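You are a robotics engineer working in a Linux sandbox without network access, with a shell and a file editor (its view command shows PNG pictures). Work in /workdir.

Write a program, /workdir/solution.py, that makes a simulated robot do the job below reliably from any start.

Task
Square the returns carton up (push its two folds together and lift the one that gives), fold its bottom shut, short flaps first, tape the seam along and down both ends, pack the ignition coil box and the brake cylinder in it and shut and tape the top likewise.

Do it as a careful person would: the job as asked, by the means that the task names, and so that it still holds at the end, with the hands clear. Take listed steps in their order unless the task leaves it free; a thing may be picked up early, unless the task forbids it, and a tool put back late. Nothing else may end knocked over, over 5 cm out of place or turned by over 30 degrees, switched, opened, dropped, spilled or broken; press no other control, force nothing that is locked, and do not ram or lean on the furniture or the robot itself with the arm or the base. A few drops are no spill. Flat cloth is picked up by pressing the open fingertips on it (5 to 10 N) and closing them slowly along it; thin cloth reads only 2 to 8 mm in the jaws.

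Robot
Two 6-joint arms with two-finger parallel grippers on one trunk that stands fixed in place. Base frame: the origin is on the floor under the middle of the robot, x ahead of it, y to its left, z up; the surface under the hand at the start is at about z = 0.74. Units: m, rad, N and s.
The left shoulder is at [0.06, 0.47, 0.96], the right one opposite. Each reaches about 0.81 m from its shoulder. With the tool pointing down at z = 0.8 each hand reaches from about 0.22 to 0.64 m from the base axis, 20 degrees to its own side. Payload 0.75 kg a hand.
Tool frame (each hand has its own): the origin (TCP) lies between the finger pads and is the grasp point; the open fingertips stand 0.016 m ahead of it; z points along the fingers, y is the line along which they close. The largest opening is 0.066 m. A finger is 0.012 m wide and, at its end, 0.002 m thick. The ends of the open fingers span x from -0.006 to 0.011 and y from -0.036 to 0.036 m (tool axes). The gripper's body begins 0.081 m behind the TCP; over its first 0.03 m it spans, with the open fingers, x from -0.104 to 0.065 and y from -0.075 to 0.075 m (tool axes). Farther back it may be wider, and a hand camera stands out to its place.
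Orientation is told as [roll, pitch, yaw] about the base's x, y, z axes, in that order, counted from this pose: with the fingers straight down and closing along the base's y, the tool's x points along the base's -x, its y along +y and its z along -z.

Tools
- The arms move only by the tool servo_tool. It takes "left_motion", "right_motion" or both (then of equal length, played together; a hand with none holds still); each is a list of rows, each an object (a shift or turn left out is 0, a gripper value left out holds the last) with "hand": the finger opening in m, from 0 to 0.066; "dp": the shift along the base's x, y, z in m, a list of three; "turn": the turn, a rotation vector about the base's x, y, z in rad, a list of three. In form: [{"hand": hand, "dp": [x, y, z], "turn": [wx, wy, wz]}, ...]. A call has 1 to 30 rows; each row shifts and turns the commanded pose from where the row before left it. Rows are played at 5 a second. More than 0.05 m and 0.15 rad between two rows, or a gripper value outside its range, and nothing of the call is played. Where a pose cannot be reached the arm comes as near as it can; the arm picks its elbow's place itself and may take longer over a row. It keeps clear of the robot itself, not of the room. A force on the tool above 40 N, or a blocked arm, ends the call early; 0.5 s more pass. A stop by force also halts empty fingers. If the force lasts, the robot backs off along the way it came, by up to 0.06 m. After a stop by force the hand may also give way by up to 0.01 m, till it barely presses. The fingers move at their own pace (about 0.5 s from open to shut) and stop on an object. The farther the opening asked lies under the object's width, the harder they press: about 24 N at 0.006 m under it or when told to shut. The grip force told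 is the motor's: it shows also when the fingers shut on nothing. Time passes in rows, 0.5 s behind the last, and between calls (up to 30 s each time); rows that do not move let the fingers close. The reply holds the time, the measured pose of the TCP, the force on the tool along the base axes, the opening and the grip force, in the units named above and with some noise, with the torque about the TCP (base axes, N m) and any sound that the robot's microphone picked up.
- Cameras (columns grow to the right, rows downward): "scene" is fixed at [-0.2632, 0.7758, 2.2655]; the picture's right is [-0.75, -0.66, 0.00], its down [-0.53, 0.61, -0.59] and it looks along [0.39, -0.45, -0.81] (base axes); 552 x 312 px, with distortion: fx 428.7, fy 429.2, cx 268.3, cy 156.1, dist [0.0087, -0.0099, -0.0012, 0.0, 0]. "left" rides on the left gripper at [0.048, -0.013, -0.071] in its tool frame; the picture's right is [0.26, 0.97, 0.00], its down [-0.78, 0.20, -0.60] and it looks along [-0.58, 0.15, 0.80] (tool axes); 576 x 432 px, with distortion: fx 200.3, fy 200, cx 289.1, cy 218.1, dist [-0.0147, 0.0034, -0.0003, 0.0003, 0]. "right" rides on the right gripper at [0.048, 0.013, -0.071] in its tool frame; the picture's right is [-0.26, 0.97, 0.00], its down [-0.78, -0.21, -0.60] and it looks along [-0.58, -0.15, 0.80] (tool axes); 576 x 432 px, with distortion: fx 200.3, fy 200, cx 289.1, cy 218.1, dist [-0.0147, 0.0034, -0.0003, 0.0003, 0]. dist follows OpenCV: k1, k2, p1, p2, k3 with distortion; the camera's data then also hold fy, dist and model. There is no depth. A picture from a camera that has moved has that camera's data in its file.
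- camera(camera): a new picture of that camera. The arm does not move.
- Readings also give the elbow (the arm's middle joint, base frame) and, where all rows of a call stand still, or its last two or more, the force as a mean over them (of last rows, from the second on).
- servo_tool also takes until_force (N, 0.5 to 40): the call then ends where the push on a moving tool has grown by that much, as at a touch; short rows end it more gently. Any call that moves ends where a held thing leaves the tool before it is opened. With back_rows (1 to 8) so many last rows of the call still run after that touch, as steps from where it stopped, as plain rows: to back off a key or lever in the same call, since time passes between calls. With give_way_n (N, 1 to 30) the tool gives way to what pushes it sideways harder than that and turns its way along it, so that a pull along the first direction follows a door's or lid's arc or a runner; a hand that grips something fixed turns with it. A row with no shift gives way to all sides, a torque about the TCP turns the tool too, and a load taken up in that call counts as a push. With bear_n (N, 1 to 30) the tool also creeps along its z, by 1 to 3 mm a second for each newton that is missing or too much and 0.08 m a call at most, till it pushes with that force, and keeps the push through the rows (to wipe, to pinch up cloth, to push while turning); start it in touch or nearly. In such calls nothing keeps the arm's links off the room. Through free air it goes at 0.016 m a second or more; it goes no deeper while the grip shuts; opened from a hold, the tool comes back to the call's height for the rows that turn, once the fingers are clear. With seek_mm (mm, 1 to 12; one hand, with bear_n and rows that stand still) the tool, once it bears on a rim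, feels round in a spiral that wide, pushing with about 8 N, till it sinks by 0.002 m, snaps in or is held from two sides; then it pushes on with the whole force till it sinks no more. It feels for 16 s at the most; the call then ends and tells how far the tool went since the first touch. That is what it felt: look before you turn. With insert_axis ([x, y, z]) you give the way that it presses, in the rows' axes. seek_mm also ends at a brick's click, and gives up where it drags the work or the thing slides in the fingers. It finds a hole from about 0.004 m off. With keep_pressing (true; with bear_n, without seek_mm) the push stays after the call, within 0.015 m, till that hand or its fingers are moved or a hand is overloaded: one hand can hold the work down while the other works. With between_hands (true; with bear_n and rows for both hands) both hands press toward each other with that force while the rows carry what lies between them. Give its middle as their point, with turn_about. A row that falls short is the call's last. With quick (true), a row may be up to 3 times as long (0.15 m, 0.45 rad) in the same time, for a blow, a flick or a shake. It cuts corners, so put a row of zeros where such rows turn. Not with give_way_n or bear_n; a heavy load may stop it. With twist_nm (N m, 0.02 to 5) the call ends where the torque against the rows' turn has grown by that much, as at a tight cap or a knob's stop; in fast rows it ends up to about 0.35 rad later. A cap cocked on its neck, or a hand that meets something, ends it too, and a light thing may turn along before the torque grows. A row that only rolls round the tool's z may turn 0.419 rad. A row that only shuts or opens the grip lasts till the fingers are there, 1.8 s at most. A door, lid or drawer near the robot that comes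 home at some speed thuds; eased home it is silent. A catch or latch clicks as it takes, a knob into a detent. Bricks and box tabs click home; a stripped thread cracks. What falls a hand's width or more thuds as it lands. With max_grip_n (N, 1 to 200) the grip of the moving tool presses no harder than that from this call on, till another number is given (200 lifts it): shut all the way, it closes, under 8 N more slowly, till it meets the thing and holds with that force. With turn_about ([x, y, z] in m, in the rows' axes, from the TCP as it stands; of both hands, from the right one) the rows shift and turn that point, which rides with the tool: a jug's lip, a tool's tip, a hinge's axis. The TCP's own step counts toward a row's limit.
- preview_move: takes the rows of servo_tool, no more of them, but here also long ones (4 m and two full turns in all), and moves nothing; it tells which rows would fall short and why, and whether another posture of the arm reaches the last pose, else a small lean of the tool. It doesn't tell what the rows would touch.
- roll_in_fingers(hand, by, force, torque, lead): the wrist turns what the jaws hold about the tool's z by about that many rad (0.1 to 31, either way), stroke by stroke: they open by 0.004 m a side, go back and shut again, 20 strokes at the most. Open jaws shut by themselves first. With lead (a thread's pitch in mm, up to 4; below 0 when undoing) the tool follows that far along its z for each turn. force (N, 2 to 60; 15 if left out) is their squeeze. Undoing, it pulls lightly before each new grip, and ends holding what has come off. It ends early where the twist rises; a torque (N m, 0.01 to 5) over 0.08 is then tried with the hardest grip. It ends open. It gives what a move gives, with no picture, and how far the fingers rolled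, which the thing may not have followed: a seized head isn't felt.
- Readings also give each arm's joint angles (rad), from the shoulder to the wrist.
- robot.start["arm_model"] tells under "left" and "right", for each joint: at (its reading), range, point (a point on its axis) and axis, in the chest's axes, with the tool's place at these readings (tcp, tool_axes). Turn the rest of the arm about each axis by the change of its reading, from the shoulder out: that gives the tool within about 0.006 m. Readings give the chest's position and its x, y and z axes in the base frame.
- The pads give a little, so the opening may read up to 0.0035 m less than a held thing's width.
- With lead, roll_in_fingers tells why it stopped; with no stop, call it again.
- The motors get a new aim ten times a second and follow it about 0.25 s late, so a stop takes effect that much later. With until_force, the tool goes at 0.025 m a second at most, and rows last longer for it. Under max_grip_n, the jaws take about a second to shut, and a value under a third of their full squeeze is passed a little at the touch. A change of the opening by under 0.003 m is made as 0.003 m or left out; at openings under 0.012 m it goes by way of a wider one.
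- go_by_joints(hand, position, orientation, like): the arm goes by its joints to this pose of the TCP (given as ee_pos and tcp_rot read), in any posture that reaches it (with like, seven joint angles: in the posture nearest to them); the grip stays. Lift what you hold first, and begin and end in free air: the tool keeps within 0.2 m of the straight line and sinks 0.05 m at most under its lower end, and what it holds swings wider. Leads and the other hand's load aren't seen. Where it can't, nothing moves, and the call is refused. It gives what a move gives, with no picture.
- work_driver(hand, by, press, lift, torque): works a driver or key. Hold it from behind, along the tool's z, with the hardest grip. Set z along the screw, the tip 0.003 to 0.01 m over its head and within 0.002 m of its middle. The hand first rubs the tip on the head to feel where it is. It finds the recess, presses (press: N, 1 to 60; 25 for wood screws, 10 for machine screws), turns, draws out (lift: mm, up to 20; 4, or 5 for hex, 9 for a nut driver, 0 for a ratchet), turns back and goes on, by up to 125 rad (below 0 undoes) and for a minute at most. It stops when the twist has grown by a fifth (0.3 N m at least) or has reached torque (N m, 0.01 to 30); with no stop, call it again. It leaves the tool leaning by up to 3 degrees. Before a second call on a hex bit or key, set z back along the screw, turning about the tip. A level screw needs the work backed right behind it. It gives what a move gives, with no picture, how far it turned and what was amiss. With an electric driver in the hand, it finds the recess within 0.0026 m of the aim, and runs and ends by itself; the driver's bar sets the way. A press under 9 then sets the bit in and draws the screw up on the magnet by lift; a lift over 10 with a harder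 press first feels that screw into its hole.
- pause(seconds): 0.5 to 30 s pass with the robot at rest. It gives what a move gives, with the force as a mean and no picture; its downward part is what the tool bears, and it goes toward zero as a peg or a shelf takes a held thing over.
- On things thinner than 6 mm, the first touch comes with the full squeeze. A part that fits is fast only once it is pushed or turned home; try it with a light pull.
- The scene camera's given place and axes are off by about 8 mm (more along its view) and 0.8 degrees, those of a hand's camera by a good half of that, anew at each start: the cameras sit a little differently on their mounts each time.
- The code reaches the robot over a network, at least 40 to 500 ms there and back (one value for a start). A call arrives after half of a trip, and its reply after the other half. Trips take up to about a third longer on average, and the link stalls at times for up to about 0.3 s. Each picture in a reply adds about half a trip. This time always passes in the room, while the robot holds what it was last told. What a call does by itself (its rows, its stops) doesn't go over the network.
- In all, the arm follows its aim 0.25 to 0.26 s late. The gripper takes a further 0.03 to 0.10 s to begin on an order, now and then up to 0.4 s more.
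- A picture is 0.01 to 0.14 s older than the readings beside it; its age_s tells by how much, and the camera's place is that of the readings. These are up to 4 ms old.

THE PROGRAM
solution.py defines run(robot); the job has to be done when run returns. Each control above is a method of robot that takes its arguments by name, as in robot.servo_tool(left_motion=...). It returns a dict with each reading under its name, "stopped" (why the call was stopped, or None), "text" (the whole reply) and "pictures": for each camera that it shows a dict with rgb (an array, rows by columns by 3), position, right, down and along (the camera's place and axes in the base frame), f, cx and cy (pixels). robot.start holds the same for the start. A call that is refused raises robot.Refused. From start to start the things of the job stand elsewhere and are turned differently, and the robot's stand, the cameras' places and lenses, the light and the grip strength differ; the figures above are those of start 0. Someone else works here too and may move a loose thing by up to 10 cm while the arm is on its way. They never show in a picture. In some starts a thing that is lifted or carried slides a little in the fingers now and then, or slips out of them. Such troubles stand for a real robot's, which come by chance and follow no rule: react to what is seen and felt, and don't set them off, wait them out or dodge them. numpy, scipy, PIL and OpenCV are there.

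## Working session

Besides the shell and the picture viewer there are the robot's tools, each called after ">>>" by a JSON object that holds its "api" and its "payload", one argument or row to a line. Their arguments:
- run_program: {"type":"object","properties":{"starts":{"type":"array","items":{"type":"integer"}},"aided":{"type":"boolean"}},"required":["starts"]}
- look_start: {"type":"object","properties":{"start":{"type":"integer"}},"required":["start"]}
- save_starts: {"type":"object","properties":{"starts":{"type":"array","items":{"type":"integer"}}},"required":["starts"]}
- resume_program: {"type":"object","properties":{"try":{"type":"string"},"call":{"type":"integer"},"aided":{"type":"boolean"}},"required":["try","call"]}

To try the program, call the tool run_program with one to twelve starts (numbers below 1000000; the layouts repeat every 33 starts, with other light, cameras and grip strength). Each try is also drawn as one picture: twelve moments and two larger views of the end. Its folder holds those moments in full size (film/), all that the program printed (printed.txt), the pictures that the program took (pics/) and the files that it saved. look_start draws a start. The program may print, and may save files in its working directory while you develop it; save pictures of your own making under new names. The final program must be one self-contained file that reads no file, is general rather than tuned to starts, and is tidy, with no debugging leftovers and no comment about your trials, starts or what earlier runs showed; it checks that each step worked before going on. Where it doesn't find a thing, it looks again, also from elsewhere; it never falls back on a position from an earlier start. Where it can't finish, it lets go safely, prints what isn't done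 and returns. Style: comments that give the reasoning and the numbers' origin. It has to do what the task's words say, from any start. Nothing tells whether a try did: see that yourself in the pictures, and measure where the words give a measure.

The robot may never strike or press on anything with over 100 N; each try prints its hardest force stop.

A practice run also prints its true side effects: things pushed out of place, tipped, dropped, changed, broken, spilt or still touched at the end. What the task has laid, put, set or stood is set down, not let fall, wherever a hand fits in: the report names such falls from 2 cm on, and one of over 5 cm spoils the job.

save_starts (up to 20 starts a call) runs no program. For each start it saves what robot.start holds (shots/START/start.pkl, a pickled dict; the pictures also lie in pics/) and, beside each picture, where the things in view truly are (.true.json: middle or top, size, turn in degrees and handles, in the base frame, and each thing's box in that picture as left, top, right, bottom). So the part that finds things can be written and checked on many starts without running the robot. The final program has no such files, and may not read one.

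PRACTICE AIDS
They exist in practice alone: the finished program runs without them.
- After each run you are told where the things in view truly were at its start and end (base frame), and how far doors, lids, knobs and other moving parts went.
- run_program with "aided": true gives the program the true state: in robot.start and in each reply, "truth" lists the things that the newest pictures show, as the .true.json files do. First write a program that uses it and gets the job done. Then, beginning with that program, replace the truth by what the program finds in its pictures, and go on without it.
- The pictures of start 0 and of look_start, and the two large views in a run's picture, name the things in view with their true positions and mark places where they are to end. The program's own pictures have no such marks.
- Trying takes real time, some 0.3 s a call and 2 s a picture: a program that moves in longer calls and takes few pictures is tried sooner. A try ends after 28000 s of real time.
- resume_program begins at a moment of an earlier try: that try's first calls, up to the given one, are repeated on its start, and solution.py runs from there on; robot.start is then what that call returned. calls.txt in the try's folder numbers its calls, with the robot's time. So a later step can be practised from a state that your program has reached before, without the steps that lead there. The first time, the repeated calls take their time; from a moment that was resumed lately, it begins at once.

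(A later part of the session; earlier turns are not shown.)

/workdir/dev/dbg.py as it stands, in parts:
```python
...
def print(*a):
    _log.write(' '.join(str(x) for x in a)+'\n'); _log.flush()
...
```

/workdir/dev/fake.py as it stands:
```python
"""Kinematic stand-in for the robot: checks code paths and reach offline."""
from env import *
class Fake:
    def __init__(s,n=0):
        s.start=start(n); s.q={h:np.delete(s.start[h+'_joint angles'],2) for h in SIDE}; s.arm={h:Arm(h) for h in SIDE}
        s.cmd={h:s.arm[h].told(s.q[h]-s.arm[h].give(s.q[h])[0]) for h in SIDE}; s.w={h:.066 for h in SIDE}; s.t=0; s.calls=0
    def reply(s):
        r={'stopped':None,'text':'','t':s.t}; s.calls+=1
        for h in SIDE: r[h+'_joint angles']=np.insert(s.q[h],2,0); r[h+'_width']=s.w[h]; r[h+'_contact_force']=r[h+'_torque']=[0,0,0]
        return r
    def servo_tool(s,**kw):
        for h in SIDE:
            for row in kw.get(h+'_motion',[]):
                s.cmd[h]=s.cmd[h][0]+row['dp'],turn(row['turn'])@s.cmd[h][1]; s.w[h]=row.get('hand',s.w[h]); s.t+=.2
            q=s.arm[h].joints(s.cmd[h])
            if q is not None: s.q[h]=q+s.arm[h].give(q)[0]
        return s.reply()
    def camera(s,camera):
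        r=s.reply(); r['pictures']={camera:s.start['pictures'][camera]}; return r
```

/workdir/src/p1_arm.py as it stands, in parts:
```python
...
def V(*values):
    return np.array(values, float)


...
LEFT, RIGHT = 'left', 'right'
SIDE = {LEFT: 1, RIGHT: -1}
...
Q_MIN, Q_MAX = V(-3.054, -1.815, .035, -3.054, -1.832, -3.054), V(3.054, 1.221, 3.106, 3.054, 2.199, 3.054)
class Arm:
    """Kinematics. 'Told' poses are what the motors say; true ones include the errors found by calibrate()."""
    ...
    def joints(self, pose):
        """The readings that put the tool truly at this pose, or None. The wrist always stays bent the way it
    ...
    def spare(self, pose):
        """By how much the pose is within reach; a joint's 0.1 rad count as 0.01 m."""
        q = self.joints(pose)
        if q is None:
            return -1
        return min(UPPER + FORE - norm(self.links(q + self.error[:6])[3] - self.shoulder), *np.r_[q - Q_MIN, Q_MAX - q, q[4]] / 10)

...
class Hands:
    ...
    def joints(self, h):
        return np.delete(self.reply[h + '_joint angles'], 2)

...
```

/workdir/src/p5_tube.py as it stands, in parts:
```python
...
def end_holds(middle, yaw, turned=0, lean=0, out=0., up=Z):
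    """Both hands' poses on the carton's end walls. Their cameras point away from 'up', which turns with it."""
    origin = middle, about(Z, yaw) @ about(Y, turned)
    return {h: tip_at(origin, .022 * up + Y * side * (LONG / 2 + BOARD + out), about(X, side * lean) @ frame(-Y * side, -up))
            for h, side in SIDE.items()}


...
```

```bash
cd /workdir; awk '/===== 1 /,/===== 3 /' runs/094_start7/loud.txt | grep -v -E 'look>travel|park>travel|settle|touch' | cut -c1-200
```

```text
===== 1 making room beside the carton
- clear_table #67 t145
  find ignition coil box [  0.4753   0.1959 -47.0662] 0.71
  plan ignition coil box [  0.4753   0.1959 -47.0662] (array([0.52, 0.34, 0.  ]), np.float64(0.0206), array([ 0.,  0., -1.]))
#72 move_part>travel L(477,198,875) e1,2,1 F-8,4,-1 w66 i(473,193,767)y-48 b(341,281,763)y-71
  still there ignition coil box 0.95 1500
#78 move_aside>move_part L(475,195,786) e0,-1,-1 F1,-1,3 w66 i(473,193,767)y-48 b(341,281,763)y-71
#79 move_aside>move_part L(472,197,781) e-3,1,-3 F-6,3,1 w66 i(473,193,767)y-48 b(341,281,763)y-71
#80 move_aside>move_part L(474,197,782) e-2,1,-2 F-6,4,0 w49 i(473,193,768)y-48 b(341,281,763)y-71
#81 move_aside>move_part L(474,197,782) e-2,1,-2 F-6,3,0 w49 i(473,193,768)y-48 b(341,281,763)y-71
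#82 move_aside>move_part L(475,197,873) e0,1,-1 F1,0,-8 w49 i(475,193,859)y-48 b(341,281,763)y-71
#83 set_down>travel L(520,342,872) e0,2,-2 F12,-3,-6 w49 i(521,339,858)y-1 b(341,281,763)y-71
#84 move_part>set_down L(520,341,804) e0,1,0 F0,1,-1 w49 i(521,337,790)y-1 b(341,281,763)y-71
#85 move_part>set_down L(520,341,798) e0,1,0 F1,1,0 w49 i(521,337,784)y-1 b(341,281,763)y-71
#94 move_part>set_down L(521,339,781) e1,-1,0 F-3,1,1 w62 i(522,335,767)y-1 b(341,281,763)y-71
#95 move_part>set_down L(520,335,877) e0,-5,3 F1,-1,-4 w62 i(522,335,767)y-1 b(341,281,763)y-71
- clear_table #95 t188
  find ignition coil box [0.5233 0.3391 0.5083] 0.74
===== 2 making room beside the carton
- clear_table #100 t197
  find brake cylinder [  0.3424   0.2844 -69.59  ] 0.85
  plan brake cylinder [  0.3424   0.2844 -69.59  ] (array([ 0.54,  0.24, 30.  ]), np.float64(0.0184), array([ 0.,  0., -1.]))
#105 move_part>travel L(343,283,864) e0,-1,1 F-4,3,2 w50 i(522,335,767)y-1 b(341,281,763)y-71
  still there brake cylinder 0.85 853
#111 move_aside>move_part L(338,287,777) e-4,3,1 F0,-2,3 w50 i(522,335,767)y-1 b(341,281,763)y-71
#112 move_aside>move_part L(338,287,771) e-5,3,-2 F-3,3,3 w50 i(522,335,767)y-1 b(341,281,763)y-71
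#113 move_aside>move_part L(342,285,772) e0,1,-1 F-4,2,4 w32 i(522,335,767)y-1 b(341,281,763)y-70
#114 move_aside>move_part L(342,285,772) e0,1,-1 F-4,2,4 w32 i(522,335,767)y-1 b(341,281,763)y-70
  NOTE #115 ['stopped in row 6 (left hand): the held thing left the tool'] w 0,0
#115 move_aside>move_part L(346,281,832) e0,0,0 F1,-1,1 w0 i(522,335,767)y-1 b(346,291,763)y-64
!! TROUBLE clear_table a move was cut short (stopped in row 6 (left hand): the held thing left the tool; the commanded pose is now the measured one)
#116 retreat>retreat L(347,282,832) e0,1,0 F1,-1,-5 w0 l(407,-92,749) W2 b:l0,f0,b0 t:l0,b0
#117 retreat>retreat R(353,-420,1097) e0,0,1 F0,0,-3 w0 l(407,-92,749) W2 b:l0,f0,b0 t:l0,b0
#118 retreat>retreat L(347,281,966) e1,0,4 F0,0,-5 w0 l(407,-92,749) W2 b:l0,f0,b0 t:b0
#119 retreat>retreat R(353,-420,1230) e0,1,5 F-5,0,-6 w0 l(407,-92,749) W2 b:l0,f0 t:
- clear_table #121 t235
  find brake cylinder [  0.3486   0.2942 -64.0256] 0.85
  plan brake cylinder [  0.3486   0.2942 -64.0256] (array([ 0.54,  0.24, 30.  ]), np.float64(0.0184), array([ 0.,  0., -1.]))
#126 move_part>travel L(350,293,864) e2,-1,1 F-4,3,1 w50 i(522,335,767)y-1 b(346,291,763)y-64
  still there brake cylinder 0.85 870
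#132 move_aside>move_part L(344,299,777) e-4,4,1 F1,-1,3 w50 i(522,335,767)y-1 b(346,291,763)y-64
#133 move_aside>move_part L(346,298,772) e-3,4,-1 F-1,0,3 w50 i(522,335,767)y-1 b(346,291,763)y-64
#134 move_aside>move_part L(346,297,771) e-3,3,-2 F-2,3,6 w32 i(522,335,767)y-1 b(346,291,763)y-65
#135 move_aside>move_part L(346,297,771) e-3,3,-2 F-2,3,6 w32 i(522,335,767)y-1 b(346,291,763)y-65
  NOTE #136 ['stopped in row 8 (left hand): the held thing left the tool'] w 0,0
#136 move_aside>move_part L(351,292,864) e0,0,0 F0,0,0 w0 i(522,335,767)y-1 b(400,331,756)y28
!! TROUBLE clear_table a move was cut short (stopped in row 8 (left hand): the held thing left the tool; the commanded pose is now the measured one)
#137 retreat>retreat L(350,292,864) e-1,0,0 F-2,0,-4 w0 l(407,-92,749) W2 b:l0,f0,b0 t:l0,b0
#138 retreat>retreat R(351,-421,1092) e0,0,1 F2,1,-1 w0 l(407,-92,749) W2 b:l0,f0,b0 t:l0,b0
#139 retreat>retreat L(351,291,998) e1,-2,4 F1,0,-4 w0 b(344,-287,752) W2 b:l0,b0 t:b0
#140 retreat>retreat R(350,-421,1225) e-1,0,3 F-4,-2,-7 w0 b:l0 t:
- clear_table #142 t273
  find brake cylinder [   0.3997    0.3382 -150.4244] 0.85
  plan brake cylinder [   0.3997    0.3382 -150.4244] (array([0.5 , 0.24, 0.  ]), np.float64(0.0127), array([ 0.,  0., -1.]))
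#148 move_part>travel L(401,337,862) e1,-1,-1 F-5,3,0 w50 i(522,335,767)y-1 b(401,330,755)y28
  still there brake cylinder 0.85 863
#154 move_aside>move_part L(396,342,779) e-4,3,3 F-1,1,3 w50 i(522,335,767)y-1 b(401,330,755)y28
#155 move_aside>move_part L(397,339,774) e-2,1,1 F0,0,3 w50 i(522,335,767)y-1 b(401,330,755)y28
#156 move_aside>move_part L(397,338,772) e-2,0,-1 F-6,3,7 w36 i(522,335,767)y-1 b(400,331,755)y29
#157 move_aside>move_part L(397,338,772) e-2,0,-1 F-5,3,6 w36 i(522,335,767)y-1 b(400,331,755)y29
#158 move_aside>move_part L(399,336,860) e0,-2,-3 F1,1,-8 w35 i(522,335,767)y-1 b(403,329,842)y29
#159 set_down>travel L(500,239,862) e0,-1,-1 F-8,6,-3 w35 i(522,335,767)y-1 b(497,241,844)y179
#160 move_part>set_down L(498,240,795) e-2,0,2 F1,-1,0 w35 i(522,335,767)y-1 b(495,242,778)y179
#161 move_part>set_down L(499,240,785) e-1,0,-2 F3,-2,-1 w35 i(522,335,767)y-1 b(496,242,768)y179
#168 move_part>set_down L(502,240,785) e2,0,0 F2,-1,-1 w47 i(522,335,767)y-1 b(496,248,755)y172
#169 move_part>set_down L(507,238,874) e7,-2,11 F2,-1,-4 w47 i(522,335,767)y-1 b(496,248,755)y172
- clear_table #169 t319
  find brake cylinder [ 0.4981  0.2472 -7.5186] 0.81
===== 3 squaring the carton
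```

```bash
cd /workdir; awk '/===== 10/,0' runs/094_start7/loud.txt | grep -v -E 'look>travel|park>travel|settle|^   fold' | cut -c1-200 | tail -32 | head -22; cat src/p5_tube.py
```

```text
#856 fold_long_flaps>fold_pair L(304,38,987) e2,0,2 F5,-6,-2 w0 R(394,-96,985) e1,-1,0 F6,6,0 w0 c(342,-32,792) y-5.7 W90.6 b:l90,r90,f90,b90 t:l97,r96,f54,b54
- crease_flaps #856 t1942
  see_carton 0.87 140 [97, 119, 119]
   model  c(348,-27,790) y-4.8 W89.5 [86 94 86 90 53 93 52 95] | true c(342,-32,792) y-5.7 W90.6 b:l90,f90,b90 t:l97,r96,f54,b54
- place_for_taping #862 t1962
  see_carton 0.88 143 [123]
   model  c(348,-27,789) y-4.7 W89.6 [86 94 86 90 53 94 52 93] | true c(342,-32,792) y-5.7 W90.6 b:l90,f90,b90 t:l97,r96,f54,b54
#870 carry>travel L(362,151,823) e-1,-1,-1 F2,0,2 w66 c(342,-32,792) y-5.7 W90.6 b:l90,f90,b90 t:l97,r96,f54,b54
!! TROUBLE place_for_taping the right hand cannot reach [ 0.33 -0.21  0.82]
#871 retreat>retreat L(363,150,823) e1,0,0 F-4,2,4 w66 c(342,-32,792) y-5.7 W90.6 b:l90,f90,b90 t:l97,r96,f54,b54
#872 retreat>retreat R(350,-420,1092) e0,0,0 F-1,0,-3 w0 c(342,-32,792) y-5.7 W90.6 b:l90,f90,b90 t:l97,r96,f54,b54
#873 retreat>retreat L(365,181,929) e0,1,-1 F6,-2,-4 w66 c(342,-32,792) y-5.7 W90.6 b:l90,f90,b90 t:l97,r96,f54,b54
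#874 retreat>retreat R(349,-419,1223) e0,1,0 F-6,-1,-6 w0 c(342,-32,792) y-5.7 W90.6 b:l90,f90,b90 t:l97,r96,f54,b54
- place_for_taping #876 t2001
  see_carton 0.87 141 [120]
   model  c(348,-28,789) y-4.7 W89.4 [86 94 86 90 53 94 52 93] | true c(342,-32,792) y-5.7 W90.6 b:l90,f90,b90 t:l97,r96,f54,b54
#884 carry>travel L(361,151,826) e-1,-1,1 F2,0,3 w66 c(342,-32,792) y-5.7 W90.6 b:l90,f90,b90 t:l97,r96,f54,b54
!! TROUBLE place_for_taping the right hand cannot reach [ 0.33 -0.21  0.82]
#885 retreat>retreat L(359,151,825) e-2,1,-1 F-1,0,-4 w66 c(342,-32,792) y-5.7 W90.6 b:l90,f90,b90 t:l97,r96,f54,b54
#886 retreat>retreat R(349,-423,1093) e0,-1,1 F2,0,-2 w0 c(342,-32,792) y-5.7 W90.6 b:l90,f90,b90 t:l97,r96,f54,b54
#887 retreat>retreat L(363,180,932) e0,0,0 F6,-2,-5 w66 c(342,-32,792) y-5.7 W90.6 b:l90,f90,b90 t:l97,r96,f54,b54
#888 retreat>retreat R(350,-419,1220) e1,3,-2 F-4,0,-6 w0 c(342,-32,792) y-5.7 W90.6 b:l90,f90,b90 t:l97,r96,f54,b54


# ---------------------------------------------------------------------------------------------- the carton's tube

def tip_at(origin, point, R):
    """The tool's pose with the end of its fingers at this point and these axes, both told in a thing's frame."""
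    p, F = origin
    return backed((p + F @ point, F @ R), TIP)


def end_holds(middle, yaw, turned=0, lean=0, out=0., up=Z):
    """Both hands' poses on the carton's end walls. Their cameras point away from 'up', which turns with it."""
    origin = middle, about(Z, yaw) @ about(Y, turned)
    return {h: tip_at(origin, .022 * up + Y * side * (LONG / 2 + BOARD + out), about(X, side * lean) @ frame(-Y * side, -up))
            for h, side in SIDE.items()}


class Tube(Workplace):

    def see_carton(self, *options):
        """Keeps the option that best fits two pictures, or more from elsewhere if it does not fit well."""
        hands = [h for h in SIDE if h not in self.holding]
        target, views = self.carton.pose()[0] + Z * .04, []
        for turned, elevation, distance, span in ((50, 46, .34, (.05, .05, 0)), (95, 38, .36, (.1, .1, 20)),
                                                  (15, 65, .45, (.2, .2, 60))):
            ways = [(h, 180 - turned * SIDE[h]) for h in hands] + [(LEFT, 125 - turned)] * (len(hands) == 1)
            views += [self.look(h, target, azimuth, elevation, distance) for h, azimuth in ways]
            match, tried = Match(views, [cardboard], 4, DECK * (not self.carton.standing)), copy.deepcopy(options or [self.carton])
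            scores = [option.search(match, span) for option in tried]
            fits = [(*tried[i].fit(views), i) for i in np.argsort(scores)[-3:] if scores[i] >= max(scores) - 300]
            hits, misses, i = max(fits, key=lambda fit: fit[0] - fit[1])
            best = tried[i]
            LOG('  see_carton', round(hits / (hits + misses + 1e-6), 2), hits, [int(f[0] - f[1]) for f in fits])
            if hits > max(40, 1.5 * misses):
                self.carton = best
                self.model()
                self.park(*hands)
                return best
        raise Trouble('the carton is not found')

    def stands_at(self, spot, within):
        """A degree of yaw counts as 2 mm."""
        return norm((self.carton.state[[0, 1, 3]] - spot) * V(1, 1, .002)) < within

    def in_carton(self, spot):
        p, R = self.carton.pose()
        return self.carton.standing and (abs((spot[:2] - p[:2]) @ R[:2, :2]) < V(SHORT, LONG) / 2).all()

    def flat_spot(self):
        """Where to square the carton: 0.345 m ahead lets its flaps rise clear of the deck, and 0.175 m to the
        right leaves the left side of the table to the parts. It is shifted where the leaflet or the gun is near."""
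        room = stack([PLATFORM, self.things['leaflet'], self.things[self.gun.name]])

        def score(spot):
            flat = Carton(*spot)
            gaps = [box_distance(outline_points((*flat.pose(), V(.136, .205, .004))), room)[:, 1:].min()]
            for h, side in SIDE.items():
                q = self.arm[h].joints(tip_at(on_table(*spot), Y * side * .217, frame(heading(-90 * side, -50), -X)))
                gaps.append(-1 if q is None else self.gap(h, q, 0, room))
            return min(*gaps, .025) - norm((spot - V(.345, -.175, 0)) * V(.2, .05, .0003))

        return max(map(np.array, itertools.product((.33, .345), np.arange(-.235, -.05, .02), range(-20, 21, 5))), key=score)

    def drag_way(self, h, y, goal):
        """The poses of open fingertips over the flat carton, this far from its middle, here and at the goal. They
        keep as near its centre line as the deck and the reach allow; None where they do not."""
        gap = self.clearance(h, OPEN, carton=False)
        for ahead, lean in itertools.product((0, .04, -.04, .08, -.08), (0, 15)):
            way = []
            for spot in (self.carton.state[[0, 1, 3]], goal):
                point = chain(on_table(*spot), (V(ahead, y, .014), DOWN))[0]
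                outward = unit((point - self.arm[h].shoulder) * V(1, 1, 0))
                way.append(backed((point, about(np.cross(outward, Z), lean) @ frame(-Z, -outward)), TIP))
            if all(self.arm[h].spare(pose) > .01 and gap(self.arm[h].joints(pose)) > .012
                   for pose in (*way, shifted(way[0], Z * .05))):
                return way

    def drag_flat(self, goal):
        """Slides the flat carton under the fingertips, which grip it better than the table does (0.55 times the
        load). Only two hands can turn it; where the left one does not reach, the right one brings it nearer."""
        ways = {h: self.drag_way(h, .16 * side, goal) for h, side in SIDE.items()}
        if None in ways.values():
            goal = np.r_[goal[:2], self.carton.state[3]]
            ways = {RIGHT: self.drag_way(RIGHT, 0, goal)}
        if None in ways.values():
            raise Trouble('the flat carton cannot be reached')
        for h, (start, _) in ways.items():
            self.travel(h, shifted(start, Z * (.045 + SHORT * math.sin(rad(self.carton.state[4])))), OPEN)
        self.to({h: shifted(start, Z * .006) for h, (start, _) in ways.items()}, .008)
        self.touch(ways, reach=.02)
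        self.press({h: 5 * unit(end[0] - start[0]) - 10 * Z for h, (start, end) in ways.items()})
        self.to({h: (V(*end[0][:2], self.aim[h][0][2]), end[1]) for h, (_, end) in ways.items()}, .01)
        self.press({h: -3 * Z for h in ways})
        self.by({h: Z * .1 for h in ways}, .015, free=True)
        self.carton.state[[0, 1, 3]] = goal

    def folds(self):
        """A frame on the table at the lying carton's left fold, and where in it the right fold is at an angle."""
        p, R = self.carton.pose()
        origin = V(*p[:2], TABLE) + R @ Y * (LONG + SHORT * math.cos(rad(self.carton.state[4]))) / 2, R
        return origin, lambda angle: V(0, -LONG - SHORT * math.cos(rad(angle)), BOARD + SHORT * math.sin(rad(angle)))

    def set_fold(self, origin, angle):
        self.carton.state[:2] = (origin[0] - origin[1] @ Y * (LONG + SHORT * math.cos(rad(angle))) / 2)[:2]
        self.carton.state[4] = angle

    def fingertips_down(self, origin, places, slope=50):
        """Sets shut fingertips on the table just outside these places; gives their poses moved in to the places."""
        poses = {h: tip_at(origin, place, frame(heading(-90 * SIDE[h], -slope), -X)) for h, place in places.items()}
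        out = {h: SIDE[h] * origin[1][:, 1] for h in places}
        for h in places:
            self.travel(h, shifted(poses[h], .012 * out[h] + .04 * Z), 0)
        self.to({h: shifted(poses[h], .008 * out[h] + .006 * Z) for h in places}, .006)
        self.touch(places)
        return {h: (V(*poses[h][0][:2], self.aim[h][0][2]), poses[h][1]) for h in places}

    def open_flat(self, height=.0084, force=22):
        """Pushes the two folds together and lifts the right one, which gives. The push has a lever of only
        3.5 mm on the creases, so it must go into the lower board on the left and the upper one on the right."""
        origin, fold = self.folds()
        R = origin[1]
        poses = self.fingertips_down(origin, {LEFT: Y * .003, RIGHT: Y * (fold(2)[1] - .003)})

        def lifted(angle):
            return shifted(poses[RIGHT], Z * height + R @ (fold(angle) - fold(2)))

        self.to({LEFT: shifted(poses[LEFT], R @ V(0, .004, .001)), RIGHT: shifted(lifted(2), -.004 * R[:, 1])}, .003,
                free=True)
        self.settle([RIGHT])
        for angle, push in ((2, 3), (2, 10), (3, force), (12, force), (25, .6 * force), (40, 6), (55, 4), (70, 3), (85, 3)):
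            self.to({LEFT: poses[LEFT], RIGHT: lifted(angle)}, .006, push={h: -push * SIDE[h] * R[:, 1] for h in SIDE})
        self.hold([RIGHT], 20)
        self.through({RIGHT: [shifted(lifted(a), -.004 * Z) for a in (70, 55, 40, 28)]}, .008, push={RIGHT: 0 * Z})
        self.by({h: R @ V(0, .04 * SIDE[h], .01) for h in SIDE}, .01, free=True)
        self.by({h: Z * .08 for h in SIDE}, free=True)
        self.set_fold(origin, 25)

    def overfold(self):
        """The creases spring back by about 45 degrees, so the tube is folded on to its stop at 135. The right
        hand's open jaws straddle the right fold. Up to upright the lower fingertip pushes the wall. Then the left
        hand has to make way, and only the table's friction (0.55 times the load) bears the creases. So the upper
        fingertip presses on the top and drags it, while the lower one swings clear: together they would wedge."""
        origin, fold = self.folds()
        R, start = origin[1], self.carton.state[4]

        def straddle(angle, back=0., up=0.):
            slope = np.interp(angle, (90, 96, 135), (45, 60, 82))
            middle = fold(angle) + V(0, .043, BOARD + up) - OPEN / 2 * heading(90, 90 - slope)
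            return backed(tip_at(origin, middle, frame(heading(90, -slope), -X)), back)

        stop = self.fingertips_down(origin, {LEFT: Y * .005}, 44)[LEFT]
        self.to({LEFT: shifted(stop, Z * .001)}, .003)
        self.travel(RIGHT, straddle(start, .07), OPEN)
        self.to({RIGHT: straddle(start, .01)}, .01, free=True)
        self.through({RIGHT: [straddle(a, .002, .006) for a in np.linspace(start, 90, 7)]}, .008, push={RIGHT: 4 * R[:, 1]})
        self.to({RIGHT: straddle(90)}, .002, push={RIGHT: 5 * R[:, 1] - 8 * Z})
        self.to({RIGHT: straddle(96)}, .004, push={RIGHT: 4 * R[:, 1] - 17 * Z})
        self.hold([RIGHT], 15)
        self.by({LEFT: R @ Y * .015}, .003)
        self.through({LEFT: [shifted(self.aim[LEFT], R @ V(0, y, z)) for y, z in ((.03, .03), (.13, .14))]}, .02, free=True)
        self.through({RIGHT: [straddle(a) for a in (105, 115, 125, 135)]}, .006, push={RIGHT: 3 * R[:, 1] - 14 * Z})
        self.hold([RIGHT], 25)
        self.through({RIGHT: [straddle(a) for a in (125, 115, 105, 97)]}, .006, push={RIGHT: -3 * Z})
        self.to({RIGHT: straddle(88, .01)}, .004, free=True)
        self.to({RIGHT: straddle(88, .08)}, .015, free=True)
        self.set_fold(origin, 88)

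    def carry(self, spot, angle=0):
        """Takes the carton between both hands by its end walls, turns it by the angle about its long axis (at 90
        the side that faces the robot goes up) and stands it on the spot. The left hand is open and the right one shut,
        since three points always bear where four may not; the left fingertips lie 66 mm apart, so their friction
        turns the carton. Near the table the hands lean, by less than the 15 degrees up to which the tips grip."""
        c = self.carton
        p, flip = c.pose()[0], abs(angle) == 180
        new = Carton(*spot, True, c.state[4], *c.state[5:].reshape(2, 4)[::-1 if angle else 1])
        goal, hands = new.pose()[0], functools.partial(end_holds, up=-Z if flip else Z)

        def squeeze(yaw):
            return {h: -12 * side * heading(yaw + 90, 0) for h, side in SIDE.items()}

        yaw, high = c.state[3], TABLE + .2 if angle else p[2] + .006
        lean = (20, -12) if flip else (12, 0) if angle else (12, 12)
        for h, pose in hands(p + Z * .01, yaw, 0, lean[0], .04).items():
            self.travel(h, pose, OPEN * (h == LEFT))
        self.to(hands(p - Z * .005, yaw, 0, lean[0], .008), .01, free=True)
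        self.to(hands(p, yaw, 0, lean[0]), .002, push=squeeze(yaw))
        if (self.lag(RIGHT) - self.lag(LEFT)) @ heading(yaw + 90, 0) > .018:
            raise Trouble('the carton is not between the hands')
        self.to(hands(V(*p[:2], high), yaw, 0, 0 if angle else 12), .012)
        for share in np.linspace(0, 1, 4)[1:]:
            now = yaw + share * (spot[2] - yaw)
            self.to(hands(V(*(p + share * (goal - p))[:2], high), now, share * angle, 0 if angle else 12), .015,
                    push=squeeze(now))
        self.to(hands(goal + Z * (.015 if angle else .005), spot[2], angle, lean[1]), .01)
        self.to(hands(goal - Z * .004, spot[2], angle, lean[1]), .003)
        self.to(hands(goal, spot[2], angle, lean[1], .01), .003, free=True)
        self.to(hands(goal + Z * .02, spot[2], angle, lean[1], .05), .015, free=True)
        self.carton = new
```

```bash
cd /workdir/dev; cat > t42.py <<'E'
from plan import *
a={h:Arm(h) for h in SIDE}
import p_ if False else None
E
cat > t42.py <<'E'
from plan import *
a={h:Arm(h) for h in SIDE}
for h in SIDE:
  for yaw in (-20,-10,-5,0,5,10,20):
    print(h,yaw,end=': ')
    for x in (.31,.335,.36,.39):
      o=''
      for y in (-.24,-.21,-.18,-.15,-.12,-.09,-.06,-.03,0,.03,.06):
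        m=min(a[h].spare(end_holds(V(x,y,.792+dz),yaw,0,12,out)[h]) for out,dz in ((.04,.01),(0,0)))
        o+='-' if m<0 else str(min(9,int(m*200)))
      print(o,end=' ')
    print()
for yaw in (-5,0,5):
  for out in (0,.04):
    print(yaw,out,a[RIGHT].joints(end_holds(V(.348,-.028,.8),yaw,0,12,out)[RIGHT]))
print(Q_MIN,Q_MAX)
E
python3 t42.py
```

```text
left -20: 23456677876 02345667778 -0234556677 --012345556 
left -10: 45677655443 35567776655 24566777766 12445667788 
left -5: 56665433221 56676554433 45667766554 34566777766 
left 0: 6544322100- 56554332211 56765544332 45667665554 
left 5: 4322110---- 543322100-- 55543322111 56655443332 
left 10: 1110------- 222110----- 33322110--- 54433221110 
left 20: ----------1 ----------- ----------- 0000------- 
right -20: 1355421---- 013321----- --110------ ----------- 
right -10: ---000----- ----------- ---------01 11000001112 
right -5: ----------0 --------001 11000011122 33222223334 
right 0: 0------0012 11111111223 32222223344 44444445556 
right 5: 11111112233 32222233445 44444445566 65555666777 
right 10: 32222334455 44444455667 55555666777 77777788776 
right 20: 55555667877 66667787776 77777777665 56666665554 
-5 0 [ 0.3957  0.6513  2.3187  2.0148  1.2845 -2.9833]
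-5 0.04 [ 0.2612  0.642   2.3762  1.892   1.3208 -3.0219]
0 0 [ 0.3552  0.6721  2.221   1.8657  1.2816 -2.8986]
0 0.04 [ 0.228   0.6624  2.2636  1.7488  1.3177 -2.9246]
5 0 [ 0.3284  0.7003  2.1147  1.7321  1.2955 -2.8119]
5 0.04 [ 0.2097  0.6924  2.1427  1.6234  1.3343 -2.8284]
[-3.054 -1.815  0.035 -3.054 -1.832 -3.054] [3.054 1.221 3.106 3.054 2.199 3.054]
```

```bash
cd /workdir; cat src/p3_things.py | sed -n 1,90p; cat dev/v.py; ls runs/094_start7/view7[6-9]*
```

```text
# ---------------------------------------------------------------------------------------------- the other things

CELL = .005


def green(view):
    return np.minimum((-.16 - view.red) / .08, (view.yellow + .05) / .1)


def red(view):
    return np.minimum((view.red - .4) / .15, (.55 - view.yellow) / .15)


def orange(view):
    """Tape is glossy, so bright and pale pixels do not speak against it."""
    glare = (view.light > np.median(view.light[view.light > 3.5]) + .1) & (view.red > -.12)
    return np.maximum(np.minimum(view.red / .2, (view.yellow - .55) / .2), glare - 1.)


def blue(view):
    return (-.15 - view.yellow) / .15


def grey(view):
    return np.minimum(-np.maximum(green(view), blue(view)), (.4 - view.red - view.yellow) / .1)


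def rounded(low, high, radius):
    """Points round a box with rounded edges."""
    ball = [unit(V(*d)) for d in itertools.product((-1, 0, 1), repeat=3) if any(d)]
    return (corners(block(V(*low) + radius, V(*high) - radius))[:, None] + radius * np.array(ball)).reshape(-1, 3)


def cylinder(start, end, radius):
    R = frame(V(*end) - start, V(.1, .2, .3))
    return np.array([V(*p) + radius * R @ heading(a, 0) for p in (start, end) for a in range(0, 360, 15)])


def placed(pose, solids):
    return [(pose[0] + points @ pose[1].T, colour) for points, colour in solids]


def on_table(x, y, yaw, height=0.):
    return V(x, y, TABLE + height), about(Z, yaw)


class Thing:
    """Lies at its spot (x, y, yaw), perhaps upside down. Its solids are told in its own frame, which is that high
    above the table."""

    def __init__(self, name, height, solids):
        self.name, self.height, self.solids, self.spot, self.roll = name, height, solids, None, 0
        self.colours = list(dict.fromkeys(colour for _, colour in solids if colour))
        points = np.vstack([points for points, _ in solids])
        self.bounds = block(points.min(0), points.max(0))

    def pose(self, spot=None):
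        return chain(on_table(*(self.spot if spot is None else spot), self.height), (0 * Z, about(X, self.roll)))

    def box(self, spot=None):
        return *chain(self.pose(spot), self.bounds[:2]), self.bounds[2]

    def plan(self, yaw):
        """Its coloured parts from above, in the cells of the table's map."""
        shape = np.zeros((81, 81), np.float32)
        for points, colour in placed(self.pose((0, 0, yaw)), self.solids):
            if colour:
                cv2.fillConvexPoly(shape, cv2.convexHull(np.int32(points[:, 1::-1] / CELL + 40.5)), 1)
        return shape

    def locate(self, views, near, span, table, others=(), rolls=(0,)):
        """Finds it within span of that spot: roughly in a plan of where the views agree on its colours, then in
        the four views that show it largest. Gives how well its colours show there, from -1 to 1."""
        def solids(spot):
            return placed(self.pose(spot), self.solids)

        match, level = Match(views, self.colours, 1, others), table.points + Z * (self.height + self.bounds[0][2])
        votes = np.array([view.at(np.max(gains, 0), level) for view, gains in zip(views, match.gains)])
        plan = np.where(table.top, votes.sum(0) / (abs(votes).sum(0) + 1), -.3)
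        outside, found = (abs(table.points[..., :2] - near[:2]) > span[:2]).any(-1), []
        for self.roll in rolls:
            yaws = near[2] + np.arange(-span[2], span[2] + 1, 10)
            scores = np.array([cv2.filter2D(plan, -1, self.plan(yaw)) - 1e6 * outside for yaw in yaws])
            k, i, j = np.unravel_index(scores.argmax(), scores.shape)
            spot = V(*table.points[i, j, :2], yaws[k])
            sizes = [abs(Match([view], self.colours, 4, others).covered(solids(spot))).sum() for view in views]
            match = Match([views[i] for i in np.argsort(sizes)[-4:]], self.colours, 1, others)
            spot, _ = match.best(solids, spot, V(.008, .008, 10), V(.008, .008, 10))
# v.py run start cols scale by|from-to ... : sheet of dumped views
from env import *
run,st,cols,sc=int(sys.argv[1]),int(sys.argv[2]),int(sys.argv[3]),float(sys.argv[4]); ims=[]
for f in sorted(glob.glob('/workdir/runs/%03d_start%d/view*.pkl'%(run,st)),key=lambda f:int(f.split('view')[-1][:-4])):
    n=int(f.split('view')[-1][:-4])
    if any(int(a.split('-')[0])<=n<=int(a.split('-')[-1]) for a in sys.argv[5:]):
        v=loadview(f); im=cv2.resize(v.rgb[:int(v.size[1]*.62),:,::-1],None,fx=sc,fy=sc,interpolation=cv2.INTER_AREA if sc<1 else cv2.INTER_CUBIC); cv2.putText(im,'%d %s'%(n,getattr(v,'hand','')),(3,14),0,.5,(0,255,255)); ims.append(im)
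sheet(ims,cols)
runs/094_start7/view762.pkl
runs/094_start7/view764.pkl
runs/094_start7/view769.pkl
runs/094_start7/view771.pkl
runs/094_start7/view774.pkl
runs/094_start7/view776.pkl
runs/094_start7/view794.pkl
runs/094_start7/view796.pkl
```

```bash
cd /workdir; sed -n 90,159p src/p3_things.py; cd dev; python3 v.py 94 7 2 1.3 663-671 769-771; echo
```

```text
            spot, _ = match.best(solids, spot, V(.008, .008, 10), V(.008, .008, 10))
            gains = [match.covered([(points, c if c is colour else None) for points, c in solids(spot)])
                     for colour in self.colours]
            found.append((sum(g.sum() for g in gains), min(g.sum() / (abs(g).sum() + 200) for g in gains), self.roll, spot))
        _, quality, self.roll, self.spot = max(found)
        return quality


# The shapes are measured in pictures. The tape gun's frame: x along the handle to the front, y toward the roll, z
# along the roll's axis, away from the side plate on which the gun lies.
ROLL, ROLLER = V(.131, .027, 0), V(.234, -.033, 0)
GUN = [(rounded((-.06, -.011, -.018), (.06, .011, .018), .007), red),
       (cylinder(ROLL - .024 * Z, ROLL + .026 * Z, .053), orange),
       (cylinder(ROLL + .026 * Z, ROLL + .027 * Z, .036), red),
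       (cylinder(ROLLER - .026 * Z, ROLLER + .026 * Z, .012), None),
       (corners(block((.054, -.014, -.029), (.1, .04, -.026))), None),
       (V(*[(*corner, z) for corner in ((.1, -.014), (.1, .04), (.14, .04), (.24, -.02), (.24, -.04))
            for z in (-.029, -.026)]), None)]
COIL_BOX = [(corners(block((-.055, -.025, 0), (.055, .025, .055))), blue),
            (corners(block((-.04, -.013, .055), (.04, .013, .056))), None)]  # its white label
BRAKE_CYLINDER = [(np.vstack([cylinder((-x, 0, .019), (x, 0, .019), r) for x, r in ((.029, .0165), (.038, .011))]), grey),
                  (cylinder((-.046, 0, .019), (.046, 0, .019), .005), grey),
                  (corners(block((-.02, -.019, 0), (.02, .019, .005))), grey),
                  (cylinder((0, 0, .035), (0, 0, .046), .005), None)]  # barrel, pins, foot and brass nipple


class TableMap:
    """In each cell: 1 where bare table was seen, -1 where only other things were, 0 where nothing was. The top is
    the convex hull of the table, less 15 mm for its side faces, which are green too."""

    def __init__(self, views):
        self.points = V(.1, -1.05, TABLE) + CELL * np.stack([*np.indices((180, 330)), np.zeros((180, 330))], -1)
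        votes = np.array([view.at(view.gains(green, 1, DECK), self.points) for view in views])
        yes, no = (votes > .5).sum(0), (votes < -.5).sum(0)
        self.cells, square = np.where(yes >= 2, 1, -1 * (no >= 2)), np.ones((7, 7))
        sure = cv2.morphologyEx(np.uint8((yes >= 2) & (yes > no)), cv2.MORPH_OPEN, square)
        self.top = cv2.erode(cv2.fillConvexPoly(0 * sure, cv2.convexHull(cv2.findNonZero(sure)), 1), square) > 0

    def index(self, points):
        cell = np.clip(np.round((points - self.points[0, 0])[..., :2] / CELL), 0, V(*self.top.shape) - 1)
        return tuple(np.moveaxis(cell.astype(int), -1, 0))

    def near_edge(self):
        return self.points[(self.top[:, 130:230].mean(1) > .5).argmax(), 0, 0]

    def leaflet(self):
        """Its foot is a line 0.42 m long with table before it and beside it. It leans back by 35 degrees."""
        around = np.mgrid[-.025:.05:.01, -.245:.25:.01, :1].reshape(3, -1).T
        signs = np.where((around[:, 0] > 0) & (abs(around[:, 1]) < .21), -1, 1)
        spot = V(.62, -.15, 0)
        for span, step in ((V(.2, .25, 30), V(.01, .025, 5)), (V(.012, .025, 5), V(.003, .005, 1))):
            xs, ys, yaws = (np.arange(*ends) for ends in zip(spot - span, spot + span + 1e-6, step))
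            places = V(*itertools.product(xs, ys, [0]))
            scores = [self.cells[self.index(places[:, None] + around @ about(Z, yaw).T)] @ signs - 200 * places[:, 0]
                      for yaw in yaws]
            i, j = np.unravel_index(np.argmax(scores), np.shape(scores))
            spot = V(*places[j, :2], yaws[i])
        LOG('  leaflet foot', spot, np.max(scores) + 200 * spot[0])
        return spot


def outline_points(box):
    """Points all over a box, close enough together to tell its distance from another."""
    return box[0] + (V(*itertools.product((-1, -.5, 0, .5, 1), (-1, 0, 1), (-1, 1))) * box[2]) @ box[1].T


def leaflet_boxes(foot, half_width=.21):
    """The leaning sheet, and the plate that it stands on, with 15 mm to spare all round."""
    return {'leaflet': (*chain(on_table(*foot), (V(.097, 0, .131), about(Y, 35))), V(.004, half_width, .162)),
            'plate': (*chain(on_table(*foot), (.1 * X, np.eye(3))), V(.11, half_width + .015, .003))}
```

View /workdir/view/a.png

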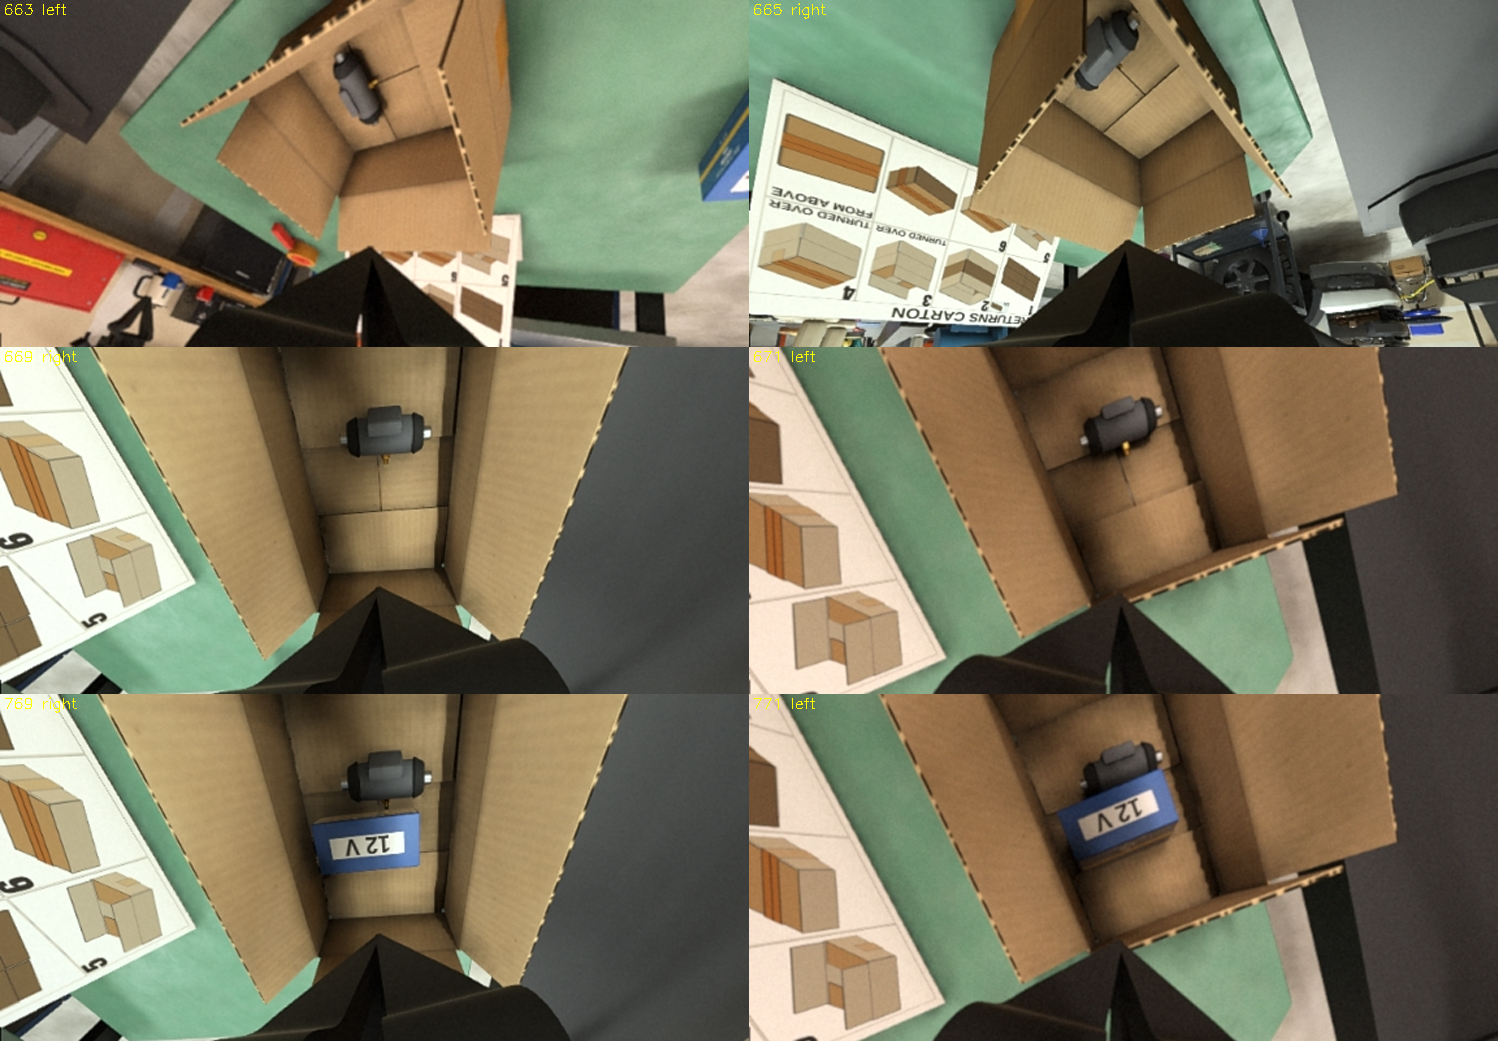

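```bash
cd /workdir; grep -v -E 'look>travel|park>travel|settle|touch|retreat' runs/094_start3/loud.txt | awk '/===== 1 /,/===== 3 /; /===== 8/,0' | grep -v -E 'see_carton|model' | cut -c1-210; grep -n -E 'b:.*b8[0-9]' runs/094_start3/loud.txt | cut -c1-220 | head -8
```

```text
===== 1 making room beside the carton
- clear_table #67 t139
  find ignition coil box [ 0.7073  0.195  50.6557] 0.68
===== 2 making room beside the carton
- clear_table #72 t148
  find brake cylinder [0.3219 0.1312 8.5319] 0.88
  plan brake cylinder [0.3219 0.1312 8.5319] (array([0.5 , 0.24, 0.  ]), np.float64(0.0186), array([ 0.,  0., -1.]))
#77 move_part>travel L(321,134,862) e0,3,-1 F-5,5,-1 w50 i(704,193,767)y-130 b(317,132,763)y-172
  still there brake cylinder 0.89 970
#82 move_aside>move_part L(321,131,778) e-1,-1,2 F1,-2,3 w50 i(704,193,767)y-130 b(361,190,763)y-176
#83 move_aside>move_part L(319,133,772) e-3,1,-1 F-2,3,3 w50 i(704,193,767)y-130 b(361,190,763)y-176
#84 move_aside>move_part L(320,132,771) e-2,1,-2 F-4,5,1 w0 i(704,193,767)y-130 b(361,190,763)y-176
#85 move_aside>move_part L(320,132,771) e-2,1,-2 F-5,4,0 w0 i(704,193,767)y-130 b(361,190,763)y-176
#86 move_aside>move_part L(321,132,771) e-1,1,-2 F-1,2,1 w50 i(704,193,767)y-130 b(361,190,763)y-176
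#87 move_aside>move_part L(325,128,865) e3,-4,2 F0,0,-4 w50 i(704,193,767)y-130 b(361,190,763)y-176
!! TROUBLE clear_table the brake cylinder is not between the fingers
- clear_table #93 t182
  find brake cylinder [0.3656 0.1898 5.4075] 0.87
  plan brake cylinder [0.3656 0.1898 5.4075] (array([0.5 , 0.24, 0.  ]), np.float64(0.0186), array([ 0.,  0., -1.]))
#98 move_part>travel L(366,190,861) e1,0,-2 F-5,5,0 w50 i(704,193,767)y-130 b(361,190,763)y-176
  still there brake cylinder 0.84 983
#104 move_aside>move_part L(364,192,784) e-1,2,8 F2,-1,3 w50 i(704,193,767)y-130 b(361,190,763)y-176
#105 move_aside>move_part L(362,193,773) e-4,4,0 F-2,2,3 w50 i(704,193,767)y-130 b(361,190,763)y-176
#106 move_aside>move_part L(364,191,773) e-2,1,0 F-4,5,4 w32 i(704,193,767)y-130 b(362,190,763)y-175
#107 move_aside>move_part L(364,191,773) e-2,1,0 F-3,3,5 w32 i(704,193,767)y-130 b(362,190,763)y-175
#108 move_aside>move_part L(367,189,861) e1,-1,-2 F1,0,-9 w32 i(704,193,767)y-130 b(365,188,851)y-175
#109 set_down>travel L(499,242,861) e-1,2,-2 F-9,4,-4 w32 i(704,193,767)y-130 b(497,240,852)y180
#110 move_part>set_down L(501,238,794) e1,-2,1 F2,-1,0 w32 i(704,193,767)y-130 b(499,237,785)y179
#111 move_part>set_down L(500,240,787) e0,0,0 F2,0,0 w32 i(704,193,767)y-130 b(498,239,778)y179
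#120 move_part>set_down L(500,240,770) e0,0,-2 F-3,2,1 w44 i(704,193,767)y-130 b(499,238,763)y179
#121 move_part>set_down L(501,239,865) e1,-1,2 F0,0,-6 w44 i(704,193,767)y-130 b(499,238,763)y179
- clear_table #121 t220
  find brake cylinder [ 0.5023  0.2384 -0.7114] 0.84
===== 3 squaring the carton
===== 8 packing the brake cylinder
- pack #475 t1116
  see_packed brake cylinder [ 0.2753 -0.1297  8.3333] 0.0
  find brake cylinder [ 0.5027  0.2386 -0.3529] 0.84
  plan brake cylinder [ 0.5027  0.2386 -0.3529] (array([ 0.3347, -0.0405, -1.9251]), np.float64(0.0073), array([ 0.  , -0.17, -0.98]))
#491 move_part>travel L(502,252,858) e0,3,-4 F-8,3,0 w50 i(704,193,767)y-130 b(499,238,763)y179
  still there brake cylinder 0.83 973
#497 pack>move_part L(500,240,781) e-3,-1,5 F1,0,2 w50 i(704,193,767)y-130 b(499,238,763)y179
#498 pack>move_part L(497,240,770) e-6,-1,-2 F-8,3,3 w50 i(704,193,767)y-130 b(499,238,763)y179
#499 pack>move_part L(500,240,771) e-3,-1,-2 F-6,1,-1 w31 i(704,193,767)y-130 b(501,236,763)y-180
#500 pack>move_part L(500,240,771) e-3,-1,-2 F-5,2,0 w31 i(704,193,767)y-130 b(501,236,763)y-180
#501 pack>move_part L(505,251,861) e3,1,-1 F1,0,-7 w31 i(704,193,767)y-130 b(506,247,853)y-180
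#502 set_down>travel L(334,-39,992) e-1,-1,-2 F-8,14,-8 w31 i(704,193,767)y-130 b(333,-44,983)y178
#503 move_part>set_down L(336,-35,800) e2,3,1 F1,0,-1 w31 i(704,193,767)y-130 b(337,-39,791)y179
#504 move_part>set_down L(334,-33,788) e-1,5,-4 F-6,9,-1 w31 i(704,193,767)y-130 b(334,-37,779)y179
#511 move_part>set_down L(336,-38,792) e1,0,0 F-2,3,-3 w43 i(704,193,767)y-130 b(338,-43,775)y179
#512 move_part>set_down L(336,-45,1006) e1,-7,12 F-7,12,-4 w43 i(704,193,767)y-130 b(338,-43,775)y179
- pack #512 t1182
  see_packed brake cylinder [ 0.3422 -0.0429  0.3179] 0.79
===== 9 packing the ignition coil box
- pack #523 t1205
  see_packed ignition coil box [ 0.3165 -0.0846 70.3168] -0.88
  find ignition coil box [ 0.7073  0.1951 50.8357] 0.67
  plan ignition coil box [ 0.7073  0.1951 50.8357] None
  plan ignition coil box [ 0.7073  0.1951 50.8357] None
#538 swing_round>travel L(675,271,832) e1,3,0 F-9,3,1 w0 l(346,121,797) W89.8 b:l91,r90,f90,b87 t:l0,f-20,b-29
  still there ignition coil box 0.53 2675
#541 move_aside>swing_round L(748,209,769) e1,5,0 F2,1,2 w0 l(346,121,797) W89.8 b:l91,r90,f90,b87 t:l0,f-20,b-29
#541 move_aside>swing_round L(748,209,769) e1,5,0 F2,1,2 w0 l(346,121,797) W89.8 b:l91,r90,f90,b87 t:l0,f-20,b-29
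!! TROUBLE pack the left hand cannot reach [0.74 0.21 0.8 ]
- pack #546 t1259
  see_packed ignition coil box [ 0.3155 -0.0857 69.1677] -0.88
  find ignition coil box [ 0.7295  0.1637 20.0599] 0.76
  plan ignition coil box [ 0.7295  0.1637 20.0599] None
  plan ignition coil box [ 0.7295  0.1637 20.0599] None
!! TROUBLE pack the ignition coil box is out of reach
- pack #565 t1298
  see_packed ignition coil box [ 0.3157 -0.0847 69.5844] -0.89
  find ignition coil box [ 0.7295  0.1632 19.7476] 0.75
  plan ignition coil box [ 0.7295  0.1632 19.7476] None
  plan ignition coil box [ 0.7295  0.1632 19.7476] None
!! TROUBLE pack the ignition coil box is out of reach
- pack #584 t1338
  see_packed ignition coil box [ 0.3122 -0.092  69.4945] -0.88
  find ignition coil box [ 0.7286  0.1631 20.3413] 0.75
  plan ignition coil box [ 0.7286  0.1631 20.3413] None
  plan ignition coil box [ 0.7286  0.1631 20.3413] None
!! TROUBLE pack the ignition coil box is out of reach
===== 11 end
267:#268 fold_long_flaps>fold_pair L(311,-6,951) e-6,-1,-6 F-2,-1,8 w0 R(365,-1,954) e4,-5,-4 F5,1,7 w0 c(324,-5,876) y-7.3 W88.3 b:l94,r96,f83,b80 t:l0,r0,f3,b-2
405:#387 tape_seam>lift_left L(257,-156,947) e1,-1,4 F1,-8,12 w0 c(330,-200,876) y8.7 W89.8 b:l95,r96,f90,b87 t:l0,b1
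406:#388 tape_seam>lift_left L(254,-140,1003) e-1,1,-1 F0,-3,-4 w0 c(329,-198,876) y8.0 W89.8 b:l95,r96,f90,b87 t:l0,b1
408:#389 park>travel L(351,421,1091) e1,1,1 F6,-2,3 w0 r(346,-319,876) W89.8 b:r96,f90,b87 t:
424:#406 look>travel L(238,-78,1135) e-3,-1,0 F-3,11,-5 w0 l(312,-78,876) W89.8 b:l95,r96,f90,b87 t:l0,b1
425:#408 look>travel R(250,-333,1129) e0,2,-2 F3,0,3 w0 l(312,-78,876) W89.8 b:l95,r96,f90,b87 t:l0,f0,b1
427:   model  c(336,-200,875) y8.4 W90.3 [ 1  2  0 -1 84 95 85 91] | true c(329,-198,876) y8.0 W89.8 b:l95,r96,f90,b87 t:l0,r0,f0,b1
428:#410 park>travel L(352,419,1089) e2,-1,-1 F6,-1,3 w0 c(329,-198,876) y8.0 W89.8 b:l95,r96,f90,b87 t:l0,r0,f0,b1
```

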